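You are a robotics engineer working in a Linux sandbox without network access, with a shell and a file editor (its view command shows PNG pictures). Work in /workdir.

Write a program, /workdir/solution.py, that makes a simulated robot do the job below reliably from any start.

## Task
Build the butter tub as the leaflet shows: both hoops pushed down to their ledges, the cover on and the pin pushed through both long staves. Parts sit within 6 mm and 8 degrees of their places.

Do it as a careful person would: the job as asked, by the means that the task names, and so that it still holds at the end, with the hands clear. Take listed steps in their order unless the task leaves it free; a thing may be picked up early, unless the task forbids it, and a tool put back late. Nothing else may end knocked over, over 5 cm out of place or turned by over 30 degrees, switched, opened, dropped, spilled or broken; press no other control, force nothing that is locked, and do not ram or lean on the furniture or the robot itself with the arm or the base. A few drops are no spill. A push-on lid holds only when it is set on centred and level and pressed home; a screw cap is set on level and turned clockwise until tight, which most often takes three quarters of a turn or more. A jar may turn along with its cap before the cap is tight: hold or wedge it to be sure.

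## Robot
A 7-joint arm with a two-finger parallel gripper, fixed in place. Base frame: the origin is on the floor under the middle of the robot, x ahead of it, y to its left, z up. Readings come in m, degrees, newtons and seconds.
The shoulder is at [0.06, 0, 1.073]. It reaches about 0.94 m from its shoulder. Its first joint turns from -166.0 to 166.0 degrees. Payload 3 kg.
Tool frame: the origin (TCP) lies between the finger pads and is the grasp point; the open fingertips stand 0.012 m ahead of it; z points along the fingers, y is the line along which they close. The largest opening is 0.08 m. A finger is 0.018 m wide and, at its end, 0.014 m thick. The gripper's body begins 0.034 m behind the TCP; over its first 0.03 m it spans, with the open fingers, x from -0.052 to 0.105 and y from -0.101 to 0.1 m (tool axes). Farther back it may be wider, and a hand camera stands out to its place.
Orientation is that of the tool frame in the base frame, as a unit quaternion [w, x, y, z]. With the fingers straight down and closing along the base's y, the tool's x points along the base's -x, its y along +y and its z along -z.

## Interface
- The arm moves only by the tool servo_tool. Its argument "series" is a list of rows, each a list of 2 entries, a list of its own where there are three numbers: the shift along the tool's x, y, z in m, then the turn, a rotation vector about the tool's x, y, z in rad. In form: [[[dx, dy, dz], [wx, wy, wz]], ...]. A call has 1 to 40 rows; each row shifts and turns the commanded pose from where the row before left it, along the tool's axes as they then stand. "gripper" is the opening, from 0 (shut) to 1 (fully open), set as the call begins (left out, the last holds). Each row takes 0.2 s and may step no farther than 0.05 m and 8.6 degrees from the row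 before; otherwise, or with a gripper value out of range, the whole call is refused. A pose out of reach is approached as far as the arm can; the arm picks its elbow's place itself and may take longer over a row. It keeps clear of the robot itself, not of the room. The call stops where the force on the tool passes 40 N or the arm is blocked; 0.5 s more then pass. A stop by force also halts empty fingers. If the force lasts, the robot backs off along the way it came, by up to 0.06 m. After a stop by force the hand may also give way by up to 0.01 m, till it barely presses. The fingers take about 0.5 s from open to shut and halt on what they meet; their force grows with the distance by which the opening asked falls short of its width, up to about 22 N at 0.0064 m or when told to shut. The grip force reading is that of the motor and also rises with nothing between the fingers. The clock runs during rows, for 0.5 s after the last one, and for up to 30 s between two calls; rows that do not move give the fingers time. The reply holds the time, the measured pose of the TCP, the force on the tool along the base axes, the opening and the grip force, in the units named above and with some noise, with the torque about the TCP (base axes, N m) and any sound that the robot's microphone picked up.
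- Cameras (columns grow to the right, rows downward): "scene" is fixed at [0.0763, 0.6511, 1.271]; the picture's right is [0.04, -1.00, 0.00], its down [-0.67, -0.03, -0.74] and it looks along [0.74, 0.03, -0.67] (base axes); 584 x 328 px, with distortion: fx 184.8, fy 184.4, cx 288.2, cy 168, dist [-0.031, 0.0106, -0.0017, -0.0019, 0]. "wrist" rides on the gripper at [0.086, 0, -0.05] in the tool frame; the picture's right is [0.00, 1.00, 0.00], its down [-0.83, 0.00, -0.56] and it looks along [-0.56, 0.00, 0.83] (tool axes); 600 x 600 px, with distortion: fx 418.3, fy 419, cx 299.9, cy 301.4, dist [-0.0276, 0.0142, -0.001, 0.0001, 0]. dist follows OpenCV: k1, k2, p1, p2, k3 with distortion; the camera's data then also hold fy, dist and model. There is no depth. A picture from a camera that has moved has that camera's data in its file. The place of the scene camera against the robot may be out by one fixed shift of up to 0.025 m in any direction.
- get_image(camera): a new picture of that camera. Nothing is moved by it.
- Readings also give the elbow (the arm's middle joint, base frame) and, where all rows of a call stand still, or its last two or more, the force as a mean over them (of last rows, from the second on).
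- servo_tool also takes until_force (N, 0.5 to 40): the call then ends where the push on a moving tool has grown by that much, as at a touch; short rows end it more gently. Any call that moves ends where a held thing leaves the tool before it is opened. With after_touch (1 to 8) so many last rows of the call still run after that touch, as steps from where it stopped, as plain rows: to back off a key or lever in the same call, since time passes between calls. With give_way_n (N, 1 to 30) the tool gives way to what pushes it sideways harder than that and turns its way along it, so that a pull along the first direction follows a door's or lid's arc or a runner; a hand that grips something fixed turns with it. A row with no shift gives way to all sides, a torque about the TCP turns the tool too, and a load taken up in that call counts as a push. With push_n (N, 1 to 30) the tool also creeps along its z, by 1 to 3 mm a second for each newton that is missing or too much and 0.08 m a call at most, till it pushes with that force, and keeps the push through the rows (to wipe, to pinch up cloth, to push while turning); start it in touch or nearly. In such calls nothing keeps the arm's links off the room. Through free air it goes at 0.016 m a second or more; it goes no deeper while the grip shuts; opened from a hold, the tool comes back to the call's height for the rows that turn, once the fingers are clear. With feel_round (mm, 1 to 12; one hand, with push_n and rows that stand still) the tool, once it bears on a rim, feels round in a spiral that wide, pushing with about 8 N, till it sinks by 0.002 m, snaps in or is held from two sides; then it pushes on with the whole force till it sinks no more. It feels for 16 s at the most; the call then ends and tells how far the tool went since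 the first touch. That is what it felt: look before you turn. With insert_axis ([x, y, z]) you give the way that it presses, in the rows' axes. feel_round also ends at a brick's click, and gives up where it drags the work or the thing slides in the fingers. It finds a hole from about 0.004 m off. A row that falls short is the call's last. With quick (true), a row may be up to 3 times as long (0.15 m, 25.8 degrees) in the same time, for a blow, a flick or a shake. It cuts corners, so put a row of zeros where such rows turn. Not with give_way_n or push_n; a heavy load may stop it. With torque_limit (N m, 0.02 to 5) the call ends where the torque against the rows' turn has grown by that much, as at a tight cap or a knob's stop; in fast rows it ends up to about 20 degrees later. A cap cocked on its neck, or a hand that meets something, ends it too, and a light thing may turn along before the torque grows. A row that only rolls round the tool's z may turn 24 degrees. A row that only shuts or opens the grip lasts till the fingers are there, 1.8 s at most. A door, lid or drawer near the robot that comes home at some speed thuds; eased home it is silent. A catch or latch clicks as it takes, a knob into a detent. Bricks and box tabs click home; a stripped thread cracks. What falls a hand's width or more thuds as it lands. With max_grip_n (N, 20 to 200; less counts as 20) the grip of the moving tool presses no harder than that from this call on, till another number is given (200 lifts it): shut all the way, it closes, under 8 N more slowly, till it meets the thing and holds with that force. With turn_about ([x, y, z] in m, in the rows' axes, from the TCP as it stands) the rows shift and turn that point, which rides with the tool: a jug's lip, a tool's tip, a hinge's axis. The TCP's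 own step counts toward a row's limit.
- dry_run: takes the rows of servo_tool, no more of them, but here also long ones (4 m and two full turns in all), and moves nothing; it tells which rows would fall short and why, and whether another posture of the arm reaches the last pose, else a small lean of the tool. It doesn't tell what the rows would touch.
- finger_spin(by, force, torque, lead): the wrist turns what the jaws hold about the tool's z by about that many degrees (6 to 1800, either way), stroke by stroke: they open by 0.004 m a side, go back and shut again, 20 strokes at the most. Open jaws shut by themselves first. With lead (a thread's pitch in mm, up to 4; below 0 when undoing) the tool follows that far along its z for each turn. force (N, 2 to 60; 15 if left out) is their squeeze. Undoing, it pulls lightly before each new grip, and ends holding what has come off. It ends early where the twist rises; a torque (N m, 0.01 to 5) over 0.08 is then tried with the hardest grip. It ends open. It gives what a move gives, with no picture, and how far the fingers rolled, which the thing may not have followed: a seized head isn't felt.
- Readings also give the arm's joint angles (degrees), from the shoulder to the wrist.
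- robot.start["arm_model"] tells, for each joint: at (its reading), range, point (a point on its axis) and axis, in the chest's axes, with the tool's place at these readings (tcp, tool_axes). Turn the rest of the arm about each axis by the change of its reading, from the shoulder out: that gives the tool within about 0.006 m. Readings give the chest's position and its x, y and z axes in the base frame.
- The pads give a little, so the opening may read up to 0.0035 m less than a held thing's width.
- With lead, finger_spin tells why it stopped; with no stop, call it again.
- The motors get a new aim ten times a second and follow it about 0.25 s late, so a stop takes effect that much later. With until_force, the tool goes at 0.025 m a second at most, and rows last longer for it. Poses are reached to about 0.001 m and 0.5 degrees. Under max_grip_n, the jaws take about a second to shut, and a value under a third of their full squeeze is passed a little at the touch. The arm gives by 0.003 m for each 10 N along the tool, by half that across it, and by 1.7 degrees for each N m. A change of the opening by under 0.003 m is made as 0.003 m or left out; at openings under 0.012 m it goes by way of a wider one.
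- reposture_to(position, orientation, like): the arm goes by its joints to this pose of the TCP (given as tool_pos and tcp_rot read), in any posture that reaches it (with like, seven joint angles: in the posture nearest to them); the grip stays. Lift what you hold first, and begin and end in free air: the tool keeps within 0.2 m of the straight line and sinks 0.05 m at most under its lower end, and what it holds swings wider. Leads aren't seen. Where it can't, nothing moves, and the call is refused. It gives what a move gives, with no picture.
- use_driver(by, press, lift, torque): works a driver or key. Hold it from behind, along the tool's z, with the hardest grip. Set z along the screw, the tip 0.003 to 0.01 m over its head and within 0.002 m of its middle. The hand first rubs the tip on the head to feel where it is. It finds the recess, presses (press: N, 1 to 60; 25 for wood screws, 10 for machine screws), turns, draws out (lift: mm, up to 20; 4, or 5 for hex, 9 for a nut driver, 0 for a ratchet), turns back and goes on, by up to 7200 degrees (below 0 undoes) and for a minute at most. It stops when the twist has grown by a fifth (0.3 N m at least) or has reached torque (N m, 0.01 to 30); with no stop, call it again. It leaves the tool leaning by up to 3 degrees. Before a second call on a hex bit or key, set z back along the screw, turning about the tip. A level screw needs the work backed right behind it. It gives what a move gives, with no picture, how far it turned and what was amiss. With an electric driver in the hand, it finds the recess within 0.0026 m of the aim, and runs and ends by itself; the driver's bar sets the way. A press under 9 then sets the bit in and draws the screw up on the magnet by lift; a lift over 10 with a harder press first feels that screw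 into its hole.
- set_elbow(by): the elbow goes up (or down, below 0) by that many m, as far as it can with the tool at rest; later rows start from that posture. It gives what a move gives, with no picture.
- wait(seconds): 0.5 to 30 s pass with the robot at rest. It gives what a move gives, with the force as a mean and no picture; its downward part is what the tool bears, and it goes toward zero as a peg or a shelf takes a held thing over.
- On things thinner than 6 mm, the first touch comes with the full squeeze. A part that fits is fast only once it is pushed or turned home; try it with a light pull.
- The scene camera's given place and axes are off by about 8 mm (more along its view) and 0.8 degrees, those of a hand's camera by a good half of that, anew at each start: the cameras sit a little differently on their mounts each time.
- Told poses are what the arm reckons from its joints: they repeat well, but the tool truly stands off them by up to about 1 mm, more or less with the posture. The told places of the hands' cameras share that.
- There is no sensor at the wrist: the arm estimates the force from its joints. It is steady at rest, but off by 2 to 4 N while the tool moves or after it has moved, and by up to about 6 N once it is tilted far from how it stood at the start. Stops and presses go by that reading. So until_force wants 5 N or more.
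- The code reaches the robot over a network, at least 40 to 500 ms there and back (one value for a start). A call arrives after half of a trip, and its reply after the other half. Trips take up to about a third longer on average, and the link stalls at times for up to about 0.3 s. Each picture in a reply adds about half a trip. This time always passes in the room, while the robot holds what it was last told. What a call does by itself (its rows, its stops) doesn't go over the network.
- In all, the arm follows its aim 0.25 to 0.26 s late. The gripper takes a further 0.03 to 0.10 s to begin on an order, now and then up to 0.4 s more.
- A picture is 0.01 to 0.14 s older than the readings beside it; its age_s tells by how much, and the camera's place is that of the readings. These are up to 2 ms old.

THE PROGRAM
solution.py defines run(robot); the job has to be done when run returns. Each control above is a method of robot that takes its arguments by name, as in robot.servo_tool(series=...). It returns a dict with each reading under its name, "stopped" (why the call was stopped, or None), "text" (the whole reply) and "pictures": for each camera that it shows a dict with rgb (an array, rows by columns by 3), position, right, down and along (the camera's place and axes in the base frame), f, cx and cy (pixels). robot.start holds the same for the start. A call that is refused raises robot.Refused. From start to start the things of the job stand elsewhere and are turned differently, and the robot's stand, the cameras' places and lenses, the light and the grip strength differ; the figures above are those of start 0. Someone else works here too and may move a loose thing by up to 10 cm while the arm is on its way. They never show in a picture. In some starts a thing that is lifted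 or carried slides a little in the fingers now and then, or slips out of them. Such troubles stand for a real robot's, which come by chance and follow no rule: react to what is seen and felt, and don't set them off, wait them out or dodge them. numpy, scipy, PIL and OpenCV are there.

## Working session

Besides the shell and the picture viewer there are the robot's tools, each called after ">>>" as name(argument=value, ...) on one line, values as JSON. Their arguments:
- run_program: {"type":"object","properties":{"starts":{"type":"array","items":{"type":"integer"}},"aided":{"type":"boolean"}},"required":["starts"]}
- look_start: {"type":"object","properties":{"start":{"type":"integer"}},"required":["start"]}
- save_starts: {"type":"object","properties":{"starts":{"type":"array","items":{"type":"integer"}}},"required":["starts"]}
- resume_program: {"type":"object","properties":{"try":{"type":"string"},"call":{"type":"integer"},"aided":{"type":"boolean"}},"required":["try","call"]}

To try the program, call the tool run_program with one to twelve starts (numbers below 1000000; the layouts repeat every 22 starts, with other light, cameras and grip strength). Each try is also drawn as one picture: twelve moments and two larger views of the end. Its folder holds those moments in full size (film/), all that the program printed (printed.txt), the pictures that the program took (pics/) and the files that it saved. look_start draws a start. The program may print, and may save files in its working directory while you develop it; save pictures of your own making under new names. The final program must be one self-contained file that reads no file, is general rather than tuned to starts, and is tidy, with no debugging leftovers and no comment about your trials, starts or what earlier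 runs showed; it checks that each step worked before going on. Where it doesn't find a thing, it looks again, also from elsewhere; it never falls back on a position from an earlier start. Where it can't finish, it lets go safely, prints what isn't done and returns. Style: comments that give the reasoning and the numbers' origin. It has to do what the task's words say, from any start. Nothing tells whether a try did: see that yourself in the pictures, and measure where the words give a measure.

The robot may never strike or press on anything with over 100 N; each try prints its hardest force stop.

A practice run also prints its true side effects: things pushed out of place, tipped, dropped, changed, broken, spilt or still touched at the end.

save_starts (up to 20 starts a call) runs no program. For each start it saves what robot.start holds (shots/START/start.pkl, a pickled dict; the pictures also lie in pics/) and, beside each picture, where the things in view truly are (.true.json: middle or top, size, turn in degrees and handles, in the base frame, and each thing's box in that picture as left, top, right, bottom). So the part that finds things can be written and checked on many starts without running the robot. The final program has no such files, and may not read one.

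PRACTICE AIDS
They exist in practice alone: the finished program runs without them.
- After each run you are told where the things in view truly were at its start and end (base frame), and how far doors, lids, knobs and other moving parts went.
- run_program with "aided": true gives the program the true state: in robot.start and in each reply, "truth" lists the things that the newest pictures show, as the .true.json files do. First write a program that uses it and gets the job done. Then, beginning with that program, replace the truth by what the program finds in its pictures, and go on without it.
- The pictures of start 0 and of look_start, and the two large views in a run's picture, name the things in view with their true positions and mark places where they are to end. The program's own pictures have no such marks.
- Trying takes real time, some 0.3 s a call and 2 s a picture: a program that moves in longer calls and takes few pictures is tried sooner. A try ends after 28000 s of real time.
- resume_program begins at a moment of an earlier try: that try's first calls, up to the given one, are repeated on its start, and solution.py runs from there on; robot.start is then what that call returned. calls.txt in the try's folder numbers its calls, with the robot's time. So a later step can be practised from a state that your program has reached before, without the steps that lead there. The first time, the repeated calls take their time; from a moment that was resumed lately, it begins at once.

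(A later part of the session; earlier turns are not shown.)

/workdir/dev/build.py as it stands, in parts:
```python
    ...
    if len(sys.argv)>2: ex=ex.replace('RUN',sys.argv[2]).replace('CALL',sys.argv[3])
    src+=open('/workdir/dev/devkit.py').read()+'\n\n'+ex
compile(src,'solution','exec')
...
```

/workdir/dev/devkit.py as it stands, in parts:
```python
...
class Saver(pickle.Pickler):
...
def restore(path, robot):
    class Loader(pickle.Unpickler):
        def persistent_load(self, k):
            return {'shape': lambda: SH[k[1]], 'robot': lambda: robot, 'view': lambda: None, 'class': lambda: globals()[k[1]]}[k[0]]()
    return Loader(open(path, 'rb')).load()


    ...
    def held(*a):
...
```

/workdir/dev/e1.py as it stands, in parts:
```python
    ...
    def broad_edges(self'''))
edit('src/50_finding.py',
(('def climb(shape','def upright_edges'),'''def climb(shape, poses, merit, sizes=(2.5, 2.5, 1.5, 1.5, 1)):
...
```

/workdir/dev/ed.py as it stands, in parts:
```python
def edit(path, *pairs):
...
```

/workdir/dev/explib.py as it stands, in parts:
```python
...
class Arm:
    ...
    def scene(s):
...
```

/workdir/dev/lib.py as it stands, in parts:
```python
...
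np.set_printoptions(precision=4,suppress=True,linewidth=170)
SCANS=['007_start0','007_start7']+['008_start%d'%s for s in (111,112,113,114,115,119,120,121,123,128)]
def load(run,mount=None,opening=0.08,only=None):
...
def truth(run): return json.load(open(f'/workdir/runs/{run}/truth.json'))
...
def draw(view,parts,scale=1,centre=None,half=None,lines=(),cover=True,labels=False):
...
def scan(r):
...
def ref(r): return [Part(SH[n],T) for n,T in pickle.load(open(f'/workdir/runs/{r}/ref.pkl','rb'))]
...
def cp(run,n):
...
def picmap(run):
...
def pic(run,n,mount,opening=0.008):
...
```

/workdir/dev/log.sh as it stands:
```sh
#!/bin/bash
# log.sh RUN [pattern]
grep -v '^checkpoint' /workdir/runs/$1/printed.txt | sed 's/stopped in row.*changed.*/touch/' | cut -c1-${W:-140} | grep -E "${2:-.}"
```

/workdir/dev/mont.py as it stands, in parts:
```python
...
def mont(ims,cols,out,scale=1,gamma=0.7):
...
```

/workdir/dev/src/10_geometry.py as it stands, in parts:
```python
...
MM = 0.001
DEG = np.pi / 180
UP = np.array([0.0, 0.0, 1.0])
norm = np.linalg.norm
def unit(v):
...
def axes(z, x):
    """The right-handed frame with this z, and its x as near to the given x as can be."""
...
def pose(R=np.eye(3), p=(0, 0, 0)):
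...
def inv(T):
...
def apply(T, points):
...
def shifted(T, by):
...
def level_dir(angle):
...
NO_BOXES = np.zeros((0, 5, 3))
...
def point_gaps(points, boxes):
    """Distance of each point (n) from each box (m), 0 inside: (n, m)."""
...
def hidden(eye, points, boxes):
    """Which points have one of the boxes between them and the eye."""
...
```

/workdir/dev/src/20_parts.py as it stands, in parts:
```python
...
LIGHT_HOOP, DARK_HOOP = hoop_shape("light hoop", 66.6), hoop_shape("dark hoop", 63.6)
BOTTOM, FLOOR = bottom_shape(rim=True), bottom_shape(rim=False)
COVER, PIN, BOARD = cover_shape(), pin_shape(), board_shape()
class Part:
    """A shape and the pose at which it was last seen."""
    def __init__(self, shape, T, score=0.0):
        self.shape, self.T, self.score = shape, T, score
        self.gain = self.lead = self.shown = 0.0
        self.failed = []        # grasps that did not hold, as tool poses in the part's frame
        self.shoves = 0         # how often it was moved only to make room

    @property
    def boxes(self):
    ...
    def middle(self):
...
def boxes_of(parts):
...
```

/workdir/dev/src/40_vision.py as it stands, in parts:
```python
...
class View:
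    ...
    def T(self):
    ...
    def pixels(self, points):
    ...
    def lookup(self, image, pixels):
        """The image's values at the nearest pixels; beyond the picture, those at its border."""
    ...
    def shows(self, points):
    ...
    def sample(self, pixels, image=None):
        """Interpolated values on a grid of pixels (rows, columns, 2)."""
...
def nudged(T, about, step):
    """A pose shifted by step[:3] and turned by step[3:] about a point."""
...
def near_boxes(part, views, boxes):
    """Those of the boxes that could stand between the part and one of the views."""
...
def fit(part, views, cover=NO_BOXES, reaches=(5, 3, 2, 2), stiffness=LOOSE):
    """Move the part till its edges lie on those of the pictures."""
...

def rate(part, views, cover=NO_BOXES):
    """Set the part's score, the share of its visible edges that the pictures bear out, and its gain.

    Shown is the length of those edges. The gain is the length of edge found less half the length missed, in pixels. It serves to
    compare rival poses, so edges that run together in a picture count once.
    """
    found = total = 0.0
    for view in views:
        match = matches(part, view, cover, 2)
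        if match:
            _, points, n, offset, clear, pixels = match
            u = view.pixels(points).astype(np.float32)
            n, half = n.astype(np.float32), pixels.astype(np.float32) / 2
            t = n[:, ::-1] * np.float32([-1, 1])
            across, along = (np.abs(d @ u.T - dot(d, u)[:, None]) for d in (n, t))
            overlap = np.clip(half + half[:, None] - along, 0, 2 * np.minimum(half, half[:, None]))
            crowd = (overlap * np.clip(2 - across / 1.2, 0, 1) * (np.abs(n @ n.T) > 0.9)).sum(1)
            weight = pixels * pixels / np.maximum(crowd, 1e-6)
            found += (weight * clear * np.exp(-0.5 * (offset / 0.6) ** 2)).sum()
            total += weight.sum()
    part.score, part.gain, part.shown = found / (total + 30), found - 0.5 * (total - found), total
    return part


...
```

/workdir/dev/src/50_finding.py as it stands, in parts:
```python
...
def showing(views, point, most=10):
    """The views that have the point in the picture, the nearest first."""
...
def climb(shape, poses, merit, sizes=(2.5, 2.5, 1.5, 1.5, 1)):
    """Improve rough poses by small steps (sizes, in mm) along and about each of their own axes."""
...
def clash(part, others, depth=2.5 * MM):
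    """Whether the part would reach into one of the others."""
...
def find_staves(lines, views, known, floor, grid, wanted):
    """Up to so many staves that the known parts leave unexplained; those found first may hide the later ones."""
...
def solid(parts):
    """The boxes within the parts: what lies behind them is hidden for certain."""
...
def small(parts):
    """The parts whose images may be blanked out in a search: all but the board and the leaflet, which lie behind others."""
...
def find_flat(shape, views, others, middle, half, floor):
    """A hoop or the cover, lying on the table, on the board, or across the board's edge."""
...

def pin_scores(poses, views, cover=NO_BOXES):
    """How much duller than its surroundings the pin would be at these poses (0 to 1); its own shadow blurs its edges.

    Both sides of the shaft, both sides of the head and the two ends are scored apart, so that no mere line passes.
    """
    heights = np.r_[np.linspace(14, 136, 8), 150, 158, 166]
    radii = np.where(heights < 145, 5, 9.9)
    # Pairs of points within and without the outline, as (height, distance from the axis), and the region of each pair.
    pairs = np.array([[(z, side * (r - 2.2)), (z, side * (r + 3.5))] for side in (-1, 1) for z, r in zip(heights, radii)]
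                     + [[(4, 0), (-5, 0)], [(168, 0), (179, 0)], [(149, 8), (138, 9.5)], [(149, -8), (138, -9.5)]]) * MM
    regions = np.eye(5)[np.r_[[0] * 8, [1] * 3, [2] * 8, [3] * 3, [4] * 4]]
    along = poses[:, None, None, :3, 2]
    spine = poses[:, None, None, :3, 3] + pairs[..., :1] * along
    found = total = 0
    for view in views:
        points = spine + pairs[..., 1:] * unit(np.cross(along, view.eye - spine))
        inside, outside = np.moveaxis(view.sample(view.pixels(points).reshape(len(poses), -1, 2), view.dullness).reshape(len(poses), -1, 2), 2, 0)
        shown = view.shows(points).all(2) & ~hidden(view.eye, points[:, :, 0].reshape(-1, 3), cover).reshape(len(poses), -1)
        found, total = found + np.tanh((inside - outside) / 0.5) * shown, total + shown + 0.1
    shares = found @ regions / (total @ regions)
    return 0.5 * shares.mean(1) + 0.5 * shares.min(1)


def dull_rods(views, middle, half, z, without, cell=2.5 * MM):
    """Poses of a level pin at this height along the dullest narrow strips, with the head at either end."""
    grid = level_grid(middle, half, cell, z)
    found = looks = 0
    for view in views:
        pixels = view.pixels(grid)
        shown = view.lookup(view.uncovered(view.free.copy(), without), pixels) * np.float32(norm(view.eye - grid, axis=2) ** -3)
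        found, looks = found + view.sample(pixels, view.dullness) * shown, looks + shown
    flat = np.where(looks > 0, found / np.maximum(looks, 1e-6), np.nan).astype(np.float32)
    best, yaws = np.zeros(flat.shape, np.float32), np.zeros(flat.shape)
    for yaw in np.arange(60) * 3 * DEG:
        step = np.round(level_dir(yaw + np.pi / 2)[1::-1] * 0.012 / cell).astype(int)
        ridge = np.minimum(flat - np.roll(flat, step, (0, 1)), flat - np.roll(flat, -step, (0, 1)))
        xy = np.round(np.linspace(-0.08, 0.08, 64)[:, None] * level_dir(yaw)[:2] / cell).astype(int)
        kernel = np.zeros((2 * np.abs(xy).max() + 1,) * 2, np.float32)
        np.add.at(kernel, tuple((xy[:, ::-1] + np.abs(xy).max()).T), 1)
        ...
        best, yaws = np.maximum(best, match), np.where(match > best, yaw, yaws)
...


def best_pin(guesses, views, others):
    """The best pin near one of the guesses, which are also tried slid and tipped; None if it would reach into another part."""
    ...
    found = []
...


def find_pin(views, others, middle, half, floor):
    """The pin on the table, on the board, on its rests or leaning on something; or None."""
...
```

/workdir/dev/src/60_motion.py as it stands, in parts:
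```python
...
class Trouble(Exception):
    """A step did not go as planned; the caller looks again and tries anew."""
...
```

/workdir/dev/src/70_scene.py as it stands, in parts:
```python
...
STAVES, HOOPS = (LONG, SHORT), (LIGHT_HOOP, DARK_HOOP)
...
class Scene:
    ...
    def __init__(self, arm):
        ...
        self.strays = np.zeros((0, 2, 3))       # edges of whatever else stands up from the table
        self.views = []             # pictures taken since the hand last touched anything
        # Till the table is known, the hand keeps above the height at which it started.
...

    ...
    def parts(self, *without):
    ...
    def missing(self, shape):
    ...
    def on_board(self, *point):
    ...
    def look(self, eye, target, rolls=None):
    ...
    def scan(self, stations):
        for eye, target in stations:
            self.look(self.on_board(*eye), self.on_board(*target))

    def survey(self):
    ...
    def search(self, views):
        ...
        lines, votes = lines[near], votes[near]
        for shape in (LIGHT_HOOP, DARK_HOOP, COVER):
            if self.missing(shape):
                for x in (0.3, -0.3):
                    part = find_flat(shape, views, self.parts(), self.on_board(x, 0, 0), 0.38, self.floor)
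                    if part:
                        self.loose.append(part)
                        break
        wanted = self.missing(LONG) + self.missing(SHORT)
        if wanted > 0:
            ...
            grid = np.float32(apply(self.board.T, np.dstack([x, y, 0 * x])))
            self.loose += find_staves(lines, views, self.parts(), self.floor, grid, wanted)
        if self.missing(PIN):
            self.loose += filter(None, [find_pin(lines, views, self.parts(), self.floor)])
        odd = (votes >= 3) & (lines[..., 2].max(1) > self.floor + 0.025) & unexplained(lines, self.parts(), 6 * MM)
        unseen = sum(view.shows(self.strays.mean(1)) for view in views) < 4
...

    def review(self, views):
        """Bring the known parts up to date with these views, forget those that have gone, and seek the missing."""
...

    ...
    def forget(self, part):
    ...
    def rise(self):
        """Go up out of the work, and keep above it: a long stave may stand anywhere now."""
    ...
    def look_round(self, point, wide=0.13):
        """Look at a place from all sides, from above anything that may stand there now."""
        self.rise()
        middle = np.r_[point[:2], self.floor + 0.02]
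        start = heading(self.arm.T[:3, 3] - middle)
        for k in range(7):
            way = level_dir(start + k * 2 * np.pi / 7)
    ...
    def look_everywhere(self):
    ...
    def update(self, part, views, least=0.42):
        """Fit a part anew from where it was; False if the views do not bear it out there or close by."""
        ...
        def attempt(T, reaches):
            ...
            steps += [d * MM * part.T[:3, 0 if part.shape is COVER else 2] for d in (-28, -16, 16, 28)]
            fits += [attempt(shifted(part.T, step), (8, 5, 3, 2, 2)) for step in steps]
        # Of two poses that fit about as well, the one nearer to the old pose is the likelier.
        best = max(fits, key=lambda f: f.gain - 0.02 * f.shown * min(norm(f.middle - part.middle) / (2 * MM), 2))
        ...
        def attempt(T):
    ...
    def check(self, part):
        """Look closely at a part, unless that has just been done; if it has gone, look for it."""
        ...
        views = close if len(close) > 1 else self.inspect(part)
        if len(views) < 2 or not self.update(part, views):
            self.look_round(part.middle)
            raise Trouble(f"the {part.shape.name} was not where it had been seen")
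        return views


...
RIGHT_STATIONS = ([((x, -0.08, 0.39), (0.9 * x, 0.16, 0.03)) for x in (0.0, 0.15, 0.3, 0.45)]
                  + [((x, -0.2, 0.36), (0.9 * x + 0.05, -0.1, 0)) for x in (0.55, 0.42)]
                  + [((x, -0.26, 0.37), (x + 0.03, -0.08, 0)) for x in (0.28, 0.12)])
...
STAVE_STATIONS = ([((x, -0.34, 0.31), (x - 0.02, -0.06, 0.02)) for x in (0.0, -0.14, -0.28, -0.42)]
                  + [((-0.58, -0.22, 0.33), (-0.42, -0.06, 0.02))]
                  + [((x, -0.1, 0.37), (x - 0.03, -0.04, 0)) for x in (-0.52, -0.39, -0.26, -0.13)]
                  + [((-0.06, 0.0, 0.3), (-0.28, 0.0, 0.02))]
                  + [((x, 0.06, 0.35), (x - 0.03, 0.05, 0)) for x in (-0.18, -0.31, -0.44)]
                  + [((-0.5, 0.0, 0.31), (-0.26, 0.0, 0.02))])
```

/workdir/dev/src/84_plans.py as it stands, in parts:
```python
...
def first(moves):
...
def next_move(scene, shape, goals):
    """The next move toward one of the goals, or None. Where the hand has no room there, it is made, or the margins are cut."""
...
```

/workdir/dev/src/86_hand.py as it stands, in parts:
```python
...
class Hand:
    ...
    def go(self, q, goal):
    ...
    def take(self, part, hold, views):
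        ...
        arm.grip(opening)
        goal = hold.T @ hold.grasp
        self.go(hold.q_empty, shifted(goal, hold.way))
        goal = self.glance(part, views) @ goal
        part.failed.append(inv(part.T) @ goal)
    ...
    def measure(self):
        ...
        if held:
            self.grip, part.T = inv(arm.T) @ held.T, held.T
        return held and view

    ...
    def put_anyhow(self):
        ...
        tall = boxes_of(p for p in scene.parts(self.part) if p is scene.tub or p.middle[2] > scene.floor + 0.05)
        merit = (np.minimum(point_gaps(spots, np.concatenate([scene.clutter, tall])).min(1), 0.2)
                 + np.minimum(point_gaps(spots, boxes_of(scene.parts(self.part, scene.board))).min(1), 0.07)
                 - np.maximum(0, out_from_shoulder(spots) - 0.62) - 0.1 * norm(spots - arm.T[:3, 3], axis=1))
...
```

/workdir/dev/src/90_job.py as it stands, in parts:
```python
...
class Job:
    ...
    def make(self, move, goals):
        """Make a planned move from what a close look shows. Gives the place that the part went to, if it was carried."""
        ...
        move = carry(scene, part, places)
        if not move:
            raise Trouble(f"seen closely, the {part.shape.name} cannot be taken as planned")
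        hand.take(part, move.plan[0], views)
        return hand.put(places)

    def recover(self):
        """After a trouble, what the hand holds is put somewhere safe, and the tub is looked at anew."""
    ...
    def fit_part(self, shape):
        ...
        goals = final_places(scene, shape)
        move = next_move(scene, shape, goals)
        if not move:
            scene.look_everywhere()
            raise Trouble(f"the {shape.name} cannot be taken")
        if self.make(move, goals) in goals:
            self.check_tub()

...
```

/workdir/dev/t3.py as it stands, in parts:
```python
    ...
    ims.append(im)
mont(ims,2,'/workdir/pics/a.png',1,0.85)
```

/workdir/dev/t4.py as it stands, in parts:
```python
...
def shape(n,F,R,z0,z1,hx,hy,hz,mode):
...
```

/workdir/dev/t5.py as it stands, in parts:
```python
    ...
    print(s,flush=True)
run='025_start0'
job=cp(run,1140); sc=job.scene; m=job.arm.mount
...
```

```bash
cd /workdir/dev; cat > t6.py <<'E'
from lib import *
import inspect
src=open('src/50_finding.py').read(); a=src.index('def pin_scores'); b=src.index('def dull_rods')
exec(src[a:b].replace('pin_scores','pin_shares').replace('return 0.5 * shares.mean(1) + 0.5 * shares.min(1)','return shares'))
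ims=[]
def test(name,V,others,b,c):
    others=[p for p in others if p.shape is not PIN]
    fl=b.T[2,3]-0.01
    taken=boxes_of(p for p in others if p.shape in STAVES+HOOPS+(COVER,BOTTOM))
    G=[T for z in (7,17,27,40) for T in dull_rods(V,b.T[:3,3],0.6,fl+z*MM,taken)]
    P=list(filter(None,[best_pin([T],V,others) for T in G]))
    good=[p for p in P if norm(p.middle-c)<0.008]; bad=[p for p in P if norm(p.middle-c)>0.03]
    for p in (max(good,key=lambda p:p.score,default=None),max(bad,key=lambda p:p.score)):
        near=showing(V,p.middle,6)
        sp=apply(p.T,np.outer(np.linspace(10,165,12),UP)*MM)
        print(name,'%.2f'%p.score,pin_shares(p.T[None],near)[0].round(2),'abs %.2f'%np.median([v.lookup(v.dullness,v.pixels(sp)) for v in near]),'edge %.2f'%rate(fit(Part(PIN,p.T),near,NO_BOXES,(3,2,2)),near).score)
        ims.append(draw(near[0],[p],1.6,p.middle,140))
for r in ('008_start115','008_start121','008_start112','007_start0'):
    V,tub,b=scan(r); T=truth(r); c=np.array([x for x in T if 'pin' in x['name']][0]['centre'])
    try: o=ref(r)
    except Exception: o=[]
    test(r,V,o+[tub,b],b,c)
run='025_start0'
job=cp(run,1026); m=job.arm.mount
for n in (991,1043):
    v=pic(run,n,m,None); ims.append(cv2.resize(draw(v,[]),(448,448)))
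mont(ims,4,'/workdir/pics/a.png',1,1)
E
python t6.py
```

```text
008_start115 0.37 [0.32 0.34 0.33 0.69 0.4 ] abs -4.55 edge 0.51
008_start115 0.43 [0.45 0.77 0.39 0.48 0.36] abs -4.64 edge 0.18
008_start121 0.58 [0.53 0.78 0.51 0.79 0.65] abs -4.27 edge 0.69
008_start121 0.45 [0.33 0.44 0.35 0.44 0.41] abs -4.39 edge 0.14
008_start112 0.61 [0.55 0.79 0.54 0.83 0.65] abs -4.40 edge 0.69
008_start112 0.42 [0.35 0.61 0.42 0.77 0.35] abs -4.59 edge 0.24
007_start0 0.60 [0.56 0.6  0.62 0.76 0.64] abs -4.23 edge 0.48
007_start0 0.40 [0.44 0.55 0.77 0.4  0.31] abs -4.53 edge 0.31
```

View /workdir/pics/a.png

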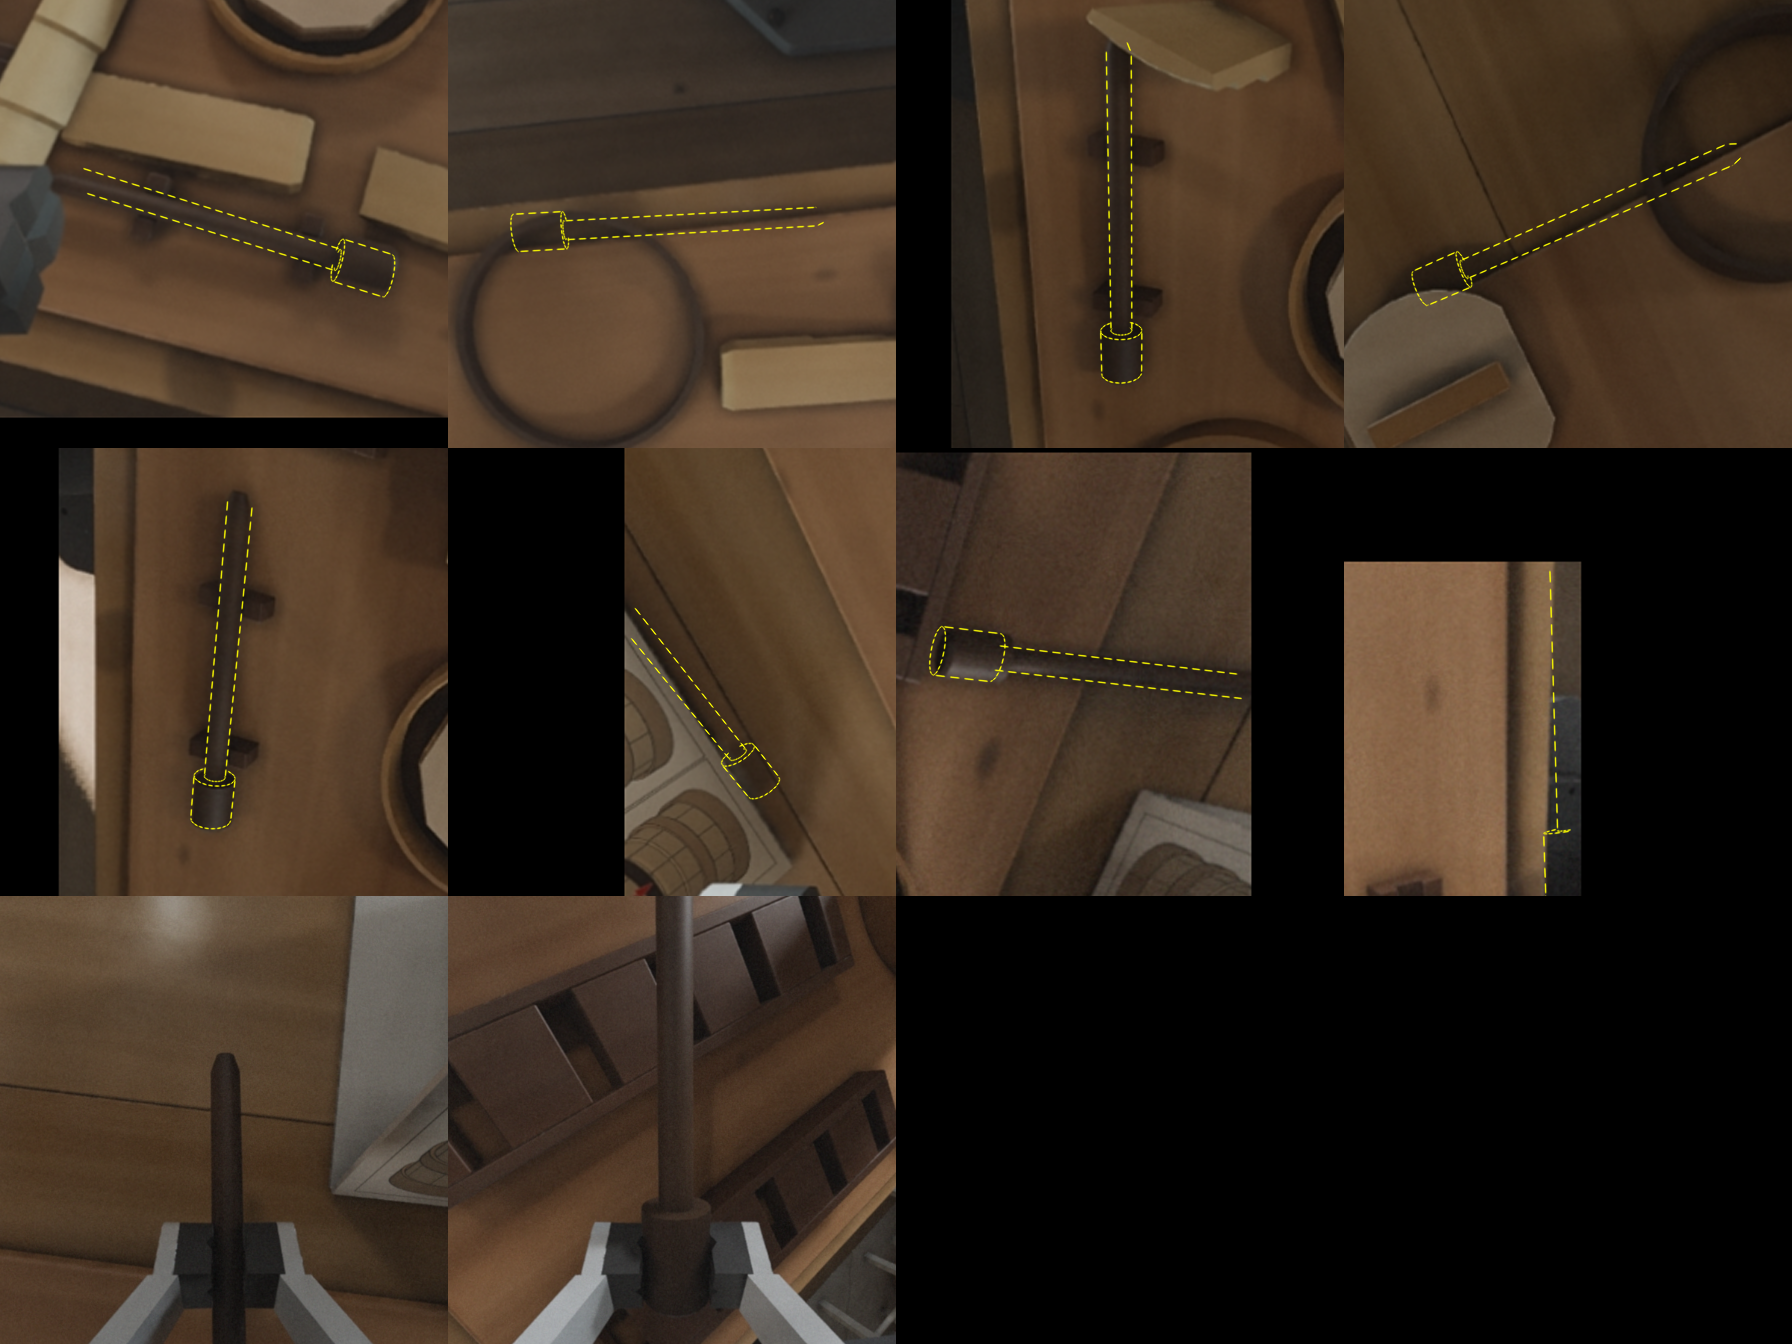

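```bash
cd /workdir/dev; cat > e1.py <<'E'
from ed import edit
s=open('src/50_finding.py').read()
a=s.index('def pin_scores'); b=s.index('def dull_rods'); c=s.index('def best_pin')
ps='''def pin_scores(poses, views, cover):
    """How much duller than its surroundings the pin would be at these poses, from 0 to 1.

    Both sides of the shaft, both sides of the head and the ends are scored apart, so that no mere line passes.
    """
    heights = np.r_[np.linspace(14, 136, 8), 150, 158, 166]
    radii = np.where(heights < 145, 5, 9.9)
    # Pairs of points within and without the outline, as height and distance from the axis.
    pairs = np.array([[(z, side * (r - 2.2)), (z, side * (r + 3.5))] for side in (-1, 1) for z, r in zip(heights, radii)]
                     + [[(4, 0), (-5, 0)], [(168, 0), (179, 0)], [(149, 8), (138, 9.5)], [(149, -8), (138, -9.5)]]) * MM
    regions = np.repeat(np.eye(5), (8, 3, 8, 3, 4), 0)
    along = poses[:, None, None, :3, 2]
    spine = poses[:, None, None, :3, 3] + pairs[..., :1] * along
    found = total = 0
    for view in views:
        points = spine + pairs[..., 1:] * unit(np.cross(along, view.eye - spine))
        tones = view.sample(view.pixels(points).reshape(len(poses), -1, 2), view.dullness)
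        shown = view.shows(points).all(2) & ~hidden(view.eye, points[:, :, 0].reshape(-1, 3), cover).reshape(len(poses), -1)
        found, total = found + np.tanh((tones[:, ::2] - tones[:, 1::2]) / 0.5) * shown, total + shown + 0.1
    shares = found @ regions / (total @ regions)
    return 0.5 * shares.mean(1) + 0.5 * shares.min(1)


'''
s=s[:a]+s[b:c]+'''def settle_pin(T, views, cover):
    """The pin that a guess comes to; the guess is also tried slid along its length and tipped."""
    merit = partial(pin_scores, views=views, cover=cover)
    poses = pose(axes(T[:3, 2], (1e-3, 0, -1)), T[:3, 3]) @ np.array([
        nudged(np.eye(4), PIN.middle, np.array([0, 0, slide * MM, 0, tip * DEG, 0]))
        for slide in range(-36, 37, 4) for tip in (0, -7, 7, -16, 16)])
    poses, scores = climb(PIN, poses[np.argsort(-merit(poses))[:2]], merit, (3, 3, 2, 2, 1, 1))
    return rate(fit(Part(PIN, poses[scores.argmax()]), views, cover, (3, 2, 2)), views, cover)


def find_pins(views, others, middle, half, floor):
    """What may be the pin, on the table, on the board, on its rests or leaning on something; the likeliest first."""
    pins = []
    for z in (7, 17, 27, 40):
        for T in dull_rods(views, middle, half, floor + z * MM, boxes_of(small(others))):
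            guess = Part(PIN, T)
            near = showing(views, guess.middle, 6)
            if len(near) > 1:
                pins.append(settle_pin(T, near, near_boxes(guess, near, solid(others))))
    return sorted((p for p in pins if p.score > 0.36 and p.middle[2] > floor and not clash(p, others)), key=lambda p: -p.score)
'''
open('src/50_finding.py','w').write(s)
edit('src/40_vision.py',
('def rate(part',ps+'def rate(part'),
('''    part.score, part.gain, part.shown =''','''    if part.shape is PIN:       # its own shadow may blur its edges, so its tone counts too
        found = max(found, 0.6 * (found + total * pin_scores(part.T[None], views, cover)[0]))
    part.score, part.gain, part.shown ='''))
edit('src/20_parts.py',
('''        self.shoves = 0         # how often it was moved only to make room
''','''        self.shoves = 0         # how often it was moved only to make room
        self.doubts = 0         # how many close looks running did not bear it out
'''))
edit('src/70_scene.py',
('''        self.views = []             # pictures''','''        self.phantoms = []          # finds that close looks did not bear out
        self.rounds = 0             # how often it has looked round again
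        self.views = []             # pictures'''),
('''        for shape in (LIGHT_HOOP, DARK_HOOP, COVER):
            if self.missing(shape):
                for x in (0.3, -0.3):
                    part = find_flat(shape, views, self.parts(), self.on_board(x, 0, 0), 0.38, self.floor)
                    if part:
                        self.loose.append(part)
                        break
''','''        for shape, x in product((LIGHT_HOOP, DARK_HOOP, COVER), (0.3, -0.3)):
            if self.missing(shape):
                self.adopt([find_flat(shape, views, self.parts(), self.on_board(x, 0, 0), 0.38, self.floor)])
'''),
('''            self.loose += find_staves(lines, views, self.parts(), self.floor, grid, wanted)
        if self.missing(PIN):
            self.loose += filter(None, [find_pin(lines, views, self.parts(), self.floor)])
''','''            self.adopt(find_staves(lines, views, self.parts(), self.floor, grid, wanted))
        if self.missing(PIN):
            self.adopt(find_pins(views, self.parts(), self.on_board(0, 0, 0), 0.62, self.floor))
'''),
('''    def review(self, views):''','''    def adopt(self, finds):
        """Take finds for parts of the kit. One that has proved false before has to be very clear."""
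        for part in filter(None, finds):
            refuted = any(p.shape is part.shape and norm(p.middle - part.middle) < 0.015 for p in self.phantoms)
            if (part.shape in STAVES or self.missing(part.shape)) and (part.score > 0.55 or not refuted):
                self.loose.append(part)

    def review(self, views):'''),
('''        for eye, target in stations:
            self.look(self.on_board(*eye), self.on_board(*target))
''','''        """Look from each station; each later round stands 0.04 m off to another side."""
        aside = 0.04 * level_dir(2.4 * self.rounds) * (self.rounds > 0)
        for eye, target in stations:
            self.look(self.on_board(*eye) + aside, self.on_board(*target))
'''),
('''        self.rise()
        self.scan(RIGHT_STATIONS + STAVE_STATIONS)
''','''        self.rise()
        self.rounds += 1
        self.scan(RIGHT_STATIONS + STAVE_STATIONS)
'''),
('''            fits += [attempt(shifted(part.T, step), (8, 5, 3, 2, 2)) for step in steps]
''','''            fits += ([settle_pin(part.T, views, cover)] if part.shape is PIN
                     else [attempt(shifted(part.T, step), (8, 5, 3, 2, 2)) for step in steps])
'''),
('''        if len(views) < 2 or not self.update(part, views):
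            self.look_round(part.middle)
            raise Trouble(f"the {part.shape.name} was not where it had been seen")
        return views
''','''        if len(views) > 1 and self.update(part, views):
            part.doubts = 0
            return views
        part.doubts += 1
        if part.doubts > 1:
            self.forget(part)
            self.phantoms.append(part)
        self.look_round(part.middle)
        raise Trouble(f"the {part.shape.name} was not where it had been seen")
'''))
edit('src/86_hand.py',
('''        goal = hold.T @ hold.grasp
        self.go(hold.q_empty, shifted(goal, hold.way))
''','''        # A symmetric part is from now on reckoned in the turn for which the grasp was planned.
        part.failed, part.T = [inv(hold.T) @ part.T @ T for T in part.failed], hold.T
        goal = hold.T @ hold.grasp
        self.go(hold.q_empty, shifted(goal, hold.way))
'''),
('''            self.grip, part.T = inv(arm.T) @ held.T, held.T
''','''            if part.shape is PIN:       # its roll cannot be seen
                held.T = pose(axes(held.T[:3, 2], (arm.T @ self.grip)[:3, 0]), held.T[:3, 3])
            self.grip, part.T = inv(arm.T) @ held.T, held.T
'''),
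('''np.minimum(point_gaps(spots, boxes_of(scene.parts(self.part, scene.board))).min(1), 0.07)''','''np.minimum(point_gaps(spots, low).min(1), 0.1)'''),
('''        merit = (np.minimum(point_gaps(spots, np.concatenate''','''        low = np.concatenate([scene.board.boxes[1:], boxes_of(scene.parts(self.part, scene.board))])
        merit = (np.minimum(point_gaps(spots, np.concatenate'''))
edit('src/90_job.py',
('''        if not move:
            scene.look_everywhere()
            raise Trouble(f"no {shape.name} can be taken")
        place = self.make(move, goals)
''','''        place = self.make(move or self.at_a_loss(shape), goals)
'''),
('''        move = next_move(scene, shape, goals)
        if not move:
            scene.look_everywhere()
            raise Trouble(f"the {shape.name} cannot be taken")
        if self.make(move, goals) in goals:
''','''        if self.make(next_move(scene, shape, goals) or self.at_a_loss(shape), goals) in goals:
'''),
('''    def recover(self):''','''    def at_a_loss(self, shape):
        """With no move to make, look closely at the parts of this kind, for they may be false finds, and then everywhere."""
        for part in [p for p in self.scene.loose if p.shape is shape]:
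            self.scene.check(part)
        self.scene.look_everywhere()
        raise Trouble(f"no {shape.name} can be taken")

    def recover(self):'''))
edit('devkit.py',
("""    return Loader(open(path, 'rb')).load()
""","""    job = Loader(open(path, 'rb')).load()
    for k, v in (('phantoms', []), ('rounds', 0)): job.scene.__dict__.setdefault(k, v)
    for p in job.scene.parts(): p.__dict__.setdefault('doubts', 0)
    return job
"""))
E
python e1.py; cat > t5.py <<'E'
from lib import *
def test(name,V,others,b,c):
    t=time.time()
    others=[p for p in others if p.shape is not PIN]
    P=find_pins(V,others,b.T[:3,3],0.62,b.T[2,3]-0.01)
    print(name,'t%.1f'%(time.time()-t),[('%.2f'%p.score,round(norm(p.middle-c)*1e3,1)) for p in P],flush=True)
run='025_start0'
job=cp(run,1140); sc=job.scene; m=job.arm.mount
vs=[pic(run,n,m,0.025) for n in sorted(picmap(run)) if 1045<n<1070]
test(run,vs,sc.parts(),sc.board,np.array((0.348,0.392,0.738)))
vs=[pic(run,n,m,0.025) for n in sorted(picmap(run)) if 1078<n<=1140]
test(run,vs,sc.parts(),sc.board,np.array((0.348,0.392,0.738)))
for r in SCANS:
    V,tub,b=scan(r); T=truth(r); c=np.array([x for x in T if 'pin' in x['name']][0]['centre'])
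    try: o=ref(r)
    except Exception: o=[]
    test(r,V,o+[tub,b],b,c)
E
python t5.py | sed 's/np.float64//g'; python build.py ex/res.py 025_start0 968
```

```text
025_start0 t8.8 []
025_start0 t10.6 [('0.44', (1.4)), ('0.39', (828.5)), ('0.39', (618.4))]
007_start0 t9.1 [('0.58', (1.0)), ('0.56', (4.1)), ('0.56', (4.1)), ('0.48', (353.9)), ('0.45', (348.8)), ('0.41', (480.6)), ('0.41', (436.0)), ('0.41', (476.3)), ('0.39', (356.4)), ('0.38', (389.2)), ('0.38', (368.9))]
007_start7 t7.9 [('0.68', (4.5)), ('0.64', (5.3)), ('0.59', (1.2)), ('0.52', (5.9)), ('0.42', (4.9))]
008_start111 t8.0 [('0.76', (1.7)), ('0.76', (1.5)), ('0.42', (373.0)), ('0.39', (119.2)), ('0.37', (76.8))]
008_start112 t8.1 [('0.77', (1.7)), ('0.68', (3.2)), ('0.61', (8.7)), ('0.41', (231.0)), ('0.39', (384.3)), ('0.39', (382.4)), ('0.39', (377.9)), ('0.38', (327.6)), ('0.36', (165.9)), ('0.36', (450.4))]
008_start113 t8.3 [('0.70', (2.1)), ('0.48', (24.5)), ('0.45', (27.5)), ('0.40', (28.1)), ('0.40', (391.4)), ('0.37', (257.3)), ('0.37', (452.3))]
008_start114 t8.1 [('0.71', (1.1)), ('0.59', (7.2)), ('0.48', (24.0)), ('0.38', (332.7)), ('0.38', (333.8)), ('0.37', (453.6))]
008_start115 t8.6 [('0.54', (2.0)), ('0.37', (168.4))]
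008_start119 t7.8 [('0.60', (0.3)), ('0.38', (22.5))]
008_start120 t7.6 [('0.84', (1.7)), ('0.82', (1.7)), ('0.41', (15.2)), ('0.37', (109.5))]
008_start121 t7.6 [('0.75', (2.2)), ('0.75', (2.2)), ('0.52', (23.5)), ('0.43', (391.8)), ('0.42', (366.1)), ('0.41', (301.7)), ('0.37', (30.4)), ('0.36', (286.7))]
008_start123 t8.9 [('0.75', (1.2)), ('0.63', (7.9)), ('0.42', (24.9)), ('0.39', (344.1)), ('0.37', (436.0)), ('0.36', (173.0))]
008_start128 t7.4 [('0.73', (1.0)), ('0.70', (1.8)), ('0.56', (5.9)), ('0.39', (299.2))]
```

>>> resume_program(try="025_start0", call=968, aided=true)

```text
start 0: the program ran to its end; ended at 1966 s after 216 calls; force stops 0; side effects: none; picture: runs/026_start0/film.png
truly, at the start (base frame, m): long stave middle [0.381, 0.594, 0.734], turned 12.0 degrees; short stave middle [0.177, 0.463, 0.731], turned -53.0 degrees; short stave middle [0.421, 0.486, 0.754], turned -147.0 degrees; short stave middle [0.349, 0.367, 0.753], turned -148.0 degrees; short stave middle [0.483, 0.135, 0.746], turned 120.0 degrees; long stave middle [0.245, 0.66, 0.727], turned -30.0 degrees; short stave middle [0.477, 0.227, 0.736], turned 48.0 degrees; short stave middle [0.402, 0.523, 0.792], turned -112.0 degrees; short stave middle [0.457, 0.205, 0.753], turned 139.0 degrees; short stave middle [0.5, 0.316, 0.792], turned -115.0 degrees; light hoop middle [0.735, 0.149, 0.738], turned -45.0 degrees; dark hoop middle [0.756, -0.138, 0.738], turned -125.0 degrees; tub cover middle [0.897, 0.043, 0.746], turned -67.0 degrees; locking pin middle [0.575, 0.455, 0.733], turned -128.0 degrees; stave board middle [0.559, 0.219, 0.736], turned -45.0 degrees; tub bottom middle [0.594, 0.255, 0.744], turned -45.0 degrees
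truly, at the end (base frame, m): long stave middle [0.538, 0.31, 0.825], turned 135.0 degrees; short stave middle [0.527, 0.238, 0.797], turned -153.0 degrees; short stave middle [0.572, 0.326, 0.797], turned 99.0 degrees; long stave middle [0.624, 0.223, 0.825], turned -45.0 degrees; short stave middle [0.61, 0.321, 0.797], turned 63.0 degrees; short stave middle [0.521, 0.276, 0.797], turned 171.0 degrees; light hoop middle [0.581, 0.267, 0.797], turned 179.0 degrees; dark hoop middle [0.581, 0.266, 0.84], turned 83.0 degrees; tub cover middle [0.58, 0.266, 0.869], turned 135.0 degrees; locking pin middle [0.585, 0.261, 0.892], turned -45.0 degrees; tub bottom middle [0.582, 0.266, 0.744], turned -45.0 degrees; stave board middle [0.559, 0.219, 0.736], turned -45.0 degrees; butter tub leaflet middle [0.854, 0.368, 0.853], turned -44.0 degrees
[-2.  -0.9  0. ] stopped in row 15: the force on the tool changed b
   tub True s0.40 [-6.9 -1.6 -0. ] [0.  0.  1.2]
   tub True s0.49 [ 0. -0.  0.] [0. 0. 0.]
  TUB doubt [4, 7] 0:0.66(-1.0,0.0) 1:0.40(-2.1,-3.2) 2:0.50(-3.6,-0.1) 3:0.36(-2.8,-1.3) 4:0.45(-2.7,2.0) 5:0.51(-1.9,-1.3) 6:0.34(-2.2,0.4) 7:0.38(-2.7,1.6) 8:0.33(-2.7,-1.3) 9:0.31(-0.2,0.1)
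   update cover True s0.51 3 [ 0.2 -0.1  0.3] [-0.   0.1 -0.2]
checkpoint 1118  t=1867 cpu=13
[1118 t1867 c13] MOVE pin (166,-125,7) up [-1.   -0.    0.03] -> pin (-12,-1,165) c0.5
   update pin True s0.79 2 [ 0.2 -0.9 -0.2] [-0.  -0.4 -0.8]
  take w20 at [ -7.   0. 165.] way [ 0.79  0.   -0.62] down -0.81 
   glance [ 0.   0.1 -0. ]
   held s0.78   [1137 t1898 c13] in hand gap 18.8 True [-0.3  1.4  0.4] [0.3 0.1 0. ]
   held s0.76   [1140 t1902 c13] in hand gap 18.8 True [-0.6 -0.7 -0.2] [-0.2  0.2 -0. ]
   tub True s0.58 [-0.7  0.7 -0. ] [ 0. -0.  0.]
   held s0.79   [1143 t1906 c13] in hand gap 18.8 True [ 0.7 -0.1  0.3] [-0.  -0.2  0. ]
   tub True s0.63 [0.1 0.  0. ] [ 0. -0.  0.]
   held s0.78   [1146 t1911 c13] in hand gap 18.8 True [ 0.  -0.1 -0. ] [-0.1 -0.   0. ]
   tub True s0.43 [-0.3  0.2 -0. ] [ 0. -0.  0.]
   held s0.71   [1149 t1916 c14] in hand gap 18.8 True [ 0.5  0.1 -0.2] [-0.  -0.2  0. ]
   tub True s0.34 [ 0.2 -0.6  0. ] [ 0. -0. -0.]
   held s0.65   [1152 t1920 c14] in hand gap 18.8 True [1.4 0.1 0.5] [ 0.  -0.4 -0. ]
   tub True s0.31 [-0.1 -0.4 -0. ] [0. 0. 0.]
   feel short 1.6 F [ 0.3 -0.2 -1.6] None
   tub True s0.27 [-0.3  0.6 -0. ] [-0.   0.   0.2]
   tub True s0.37 [ 0.1  0.  -0. ] [ 0. -0.  0.]
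  TUB doubt [8] 0:0.55(-3.7,0.1) 1:0.40(0.1,-0.4) 2:0.47(-1.7,-2.1) 3:0.36(-2.8,-1.3) 4:0.41(-2.8,0.3) 5:0.48(-2.0,-2.0) 6:0.34(-2.2,0.4) 7:0.39(-2.3,1.0) 8:0.33(-2.7,-1.3) 9:0.31(-0.2,0.1)
   update cover False s0.51 3 [0. 0. 0.] [0. 0. 0.]
   tub True s0.36 [ 0.5 -0.5 -0. ] [ 0.   0.  -0.1]
   tub True s0.38 [ 0. -0. -0.] [ 0. -0.  0.]
  TUB doubt [1, 6, 8] 0:0.59(-3.5,0.1) 1:0.40(0.1,-0.4) 2:0.28(-1.9,-2.8) 3:0.22(-0.2,-0.9) 4:0.20(-2.0,0.1) 5:0.44(-1.9,-1.5) 6:0.34(-2.2,0.4) 7:0.20(-1.8,1.8) 8:0.33(-2.7,-1.3) 9:0.31(-0.9,-1.2)
   update cover True s0.40 5 [-0.1 -0.5 -0.1] [ 0.1 -0.  -0.5]
   update pin True s0.70 4 [0.7 0.  0. ] [ 0.2  0.4 -1.9]
checkpoint 1184  t=1965 cpu=20
[]
[('light hoop', [0.581, 0.267, 0.797], 1), ('dark hoop', [0.581, 0.266, 0.84], 1), ('tub cover', [0.58, 0.266, 0.869], 0), ('locking pin', [0.585, 0.261, 0.892], 1), ('tub bottom', [0.582, 0.266, 0.744], 0)]
```

```bash
cd /workdir/dev; W=150 ./log.sh 026_start0 | grep -v TUB | head -70
```

```text
[968 t1617 c1] MOVE pin (-155,130,3) up [-0.    0.99  0.11] -> None (215,-200,8) c2.9
   update pin True s0.70 2 [ 0.3 -3.3  0.2] [-1.   0.1 -2.1]
  take w10 at [-12.   0.  67.] way [ 0.71  0.   -0.71] down -0.79 shallow
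   glance [ 0.2 -0.2 -0.3]
   held s0.85   [991 t1654 c2] in hand gap 9.0 True [-2.6  0.  -0.2] [-0.2  1.4 -0. ]
   held s0.79   [997 t1667 c2] in hand gap 9.0 True [ 0.4 -0.2  0.1] [0.1 0.4 0. ]
   feel short 1.7 F [1.4 0.6 0.7] touch
[1000 t1676 c2] MOVE pin (215,-200,5) up [-1.   -0.    0.03] -> pin (5,-0,165) c0.5
   update pin True s0.67 2 [-1.8  0.2  0.5] [-0.1 -0.  -1.4]
  take w20 at [ -7.   0. 165.] way [ 0.79  0.   -0.62] down -0.81 
   glance [-0.4  0.3  0.1]
   held s0.77   [1017 t1697 c2] in hand gap 18.8 True [-0.2 -0.2  0.5] [-0.4  0.3 -0. ]
   held s0.80   [1020 t1701 c3] in hand gap 18.8 True [0.2 0.  0.1] [ 0. -0. -0.]
   tub True s0.70 [-0.   0.2 -0. ] [-0.  0. -0.]
   held s0.83   [1023 t1705 c3] in hand gap 18.8 True [ 0.7  0.2 -0.1] [ 0.  -0.2 -0. ]
   tub True s0.75 [-0.6  0.  -0. ] [-0. -0.  0.]
   held s0.84   [1026 t1710 c3] in hand gap 18.8 True [1.5 0.7 0.1] [ 0.2 -0.6 -0. ]
   tub True s0.42 [-0.3 -0.3 -0. ] [ 0.  0. -0.]
   held s0.72   [1029 t1715 c3] in hand gap 18.8 True [ 0.5  0.  -0.2] [0. 0. 0.]
   tub True s0.27 [0.1 0.1 0. ] [0. 0. 0.]
   held s0.71   [1032 t1719 c3] in hand gap 18.8 True [2.7 0.5 0.1] [ 0.1 -1.2 -0. ]
   tub False s0.10 [0. 0. 0.] [0. 0. 0.]
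  [1033 t1728 c3] ENTER FAILED
   held s0.87   [1038 t1734 c3] in hand gap 18.8 True [ 1.1 -0.4 -0.2] [ 0.  -0.3 -0. ]
   tub True s0.42 [0.2 0.  0. ] [-0.  0. -0.]
   held s0.82   [1041 t1738 c3] in hand gap 18.8 True [-0.1 -0.2 -0. ] [-0. -0.  0.]
   tub True s0.30 [ 0. -0.  0.] [-0.  0.  0.]
   held s0.88   [1044 t1744 c3] in hand gap 18.8 True [ 1.5 -0.4  0.1] [-0.2 -0.3  0. ]
   tub True s0.30 [-1.2 -0.2 -0. ] [ 0.  0. -0.]
   held s0.81   [1047 t1749 c3] in hand gap 18.8 True [1.3 0.8 0. ] [ 0.2 -0.5 -0. ]
   tub True s0.24 [0.3 0.  0. ] [ 0.  0. -0.]
   held s0.73   [1050 t1753 c3] in hand gap 18.8 True [-0.9 -0.4  0.3] [-0.1  0.2 -0. ]
   tub False s0.08 [0. 0. 0.] [0. 0. 0.]
  [1051 t1762 c3] ENTER FAILED
   held s0.88   [1054 t1764 c4] in hand gap 18.8 True [ 1.3  0.1 -0.2] [ 0.  -0.4 -0. ]
   tub False s0.06 [0. 0. 0.] [0. 0. 0.]
Trouble: the tub is not where it was.
   held s0.88   [1057 t1769 c4] in hand gap 18.8 True [-1.1 -0.1 -0.4] [-0.1 -0.4  0. ]
   held s0.89   [1060 t1772 c4] in hand gap 18.8 True [ 0.7  0.3 -0. ] [ 0.1 -0.1 -0. ]
   feel short 4.4 F [-3.1 -0.9  1.1] touch
   tub True s0.26 [-8.3 -0.2 -0. ] [ 0.   0.  -0.7]
   tub True s0.45 [-0.  0. -0.] [-0.  0.  0.]
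   update cover True s0.47 3 [-1.6  0.5  0.2] [ 0.  -0.4 -0.1]
[1072 t1794 c8] MOVE pin (165,-124,8) up [-1.   -0.    0.04] -> pin (-4,-1,165) c0.5
   update pin True s0.84 2 [ 0.8 -0.6 -0.3] [-0.  -0.2 -0.7]
  take w20 at [ -7.   0. 165.] way [ 0.79  0.   -0.62] down -0.81 
   glance [ 0.2 -0.  -0. ]
   held s0.71   [1090 t1821 c8] in hand gap 18.8 True [ 0.2 -0.3 -0.1] [-0.1  0.1 -0. ]
   held s0.81   [1093 t1825 c8] in hand gap 18.8 True [0.2 0.4 0.4] [0.1 0.  0. ]
   tub True s0.60 [-0.3  0.3 -0. ] [-0.  0. -0.]
   held s0.82   [1096 t1829 c9] in hand gap 18.8 True [ 0.5  0.  -0. ] [ 0.  -0.2 -0. ]
   tub True s0.29 [-0.3 -0.2 -0. ] [ 0. -0. -0.]
   held s0.79   [1099 t1834 c9] in hand gap 18.8 True [2.8 0.2 0.2] [ 0.1 -1.  -0. ]
   tub False s0.14 [0. 0. 0.] [0. 0. 0.]
  [1100 t1839 c9] ENTER FAILED
   held s0.76   [1103 t1841 c9] in hand gap 18.8 True [-0.2 -0.4 -0.1] [-0.1  0.2 -0. ]
   tub False s0.11 [0. 0. 0.] [0. 0. 0.]
Trouble: the tub is not where it was.
   held s0.75   [1106 t1847 c9] in hand gap 18.8 True [ 0.1  0.2 -0.4] [ 0.1 -0.  -0. ]
   feel short 2.8 F [-2.  -0.9  0. ] touch
   tub True s0.40 [-6.9 -1.6 -0. ] [0.  0.  1.2]
   tub True s0.49 [ 0. -0.  0.] [0. 0. 0.]
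   update cover True s0.51 3 [ 0.2 -0.1  0.3] [-0.   0.1 -0.2]
[1118 t1867 c13] MOVE pin (166,-125,7) up [-1.   -0.    0.03] -> pin (-12,-1,165) c0.5
   update pin True s0.79 2 [ 0.2 -0.9 -0.2] [-0.  -0.4 -0.8]
  take w20 at [ -7.   0. 165.] way [ 0.79  0.   -0.62] down -0.81 
   glance [ 0.   0.1 -0. ]
   held s0.78   [1137 t1898 c13] in hand gap 18.8 True [-0.3  1.4  0.4] [0.3 0.1 0. ]
   held s0.76   [1140 t1902 c13] in hand gap 18.8 True [-0.6 -0.7 -0.2] [-0.2  0.2 -0. ]
   tub True s0.58 [-0.7  0.7 -0. ] [ 0. -0.  0.]
```

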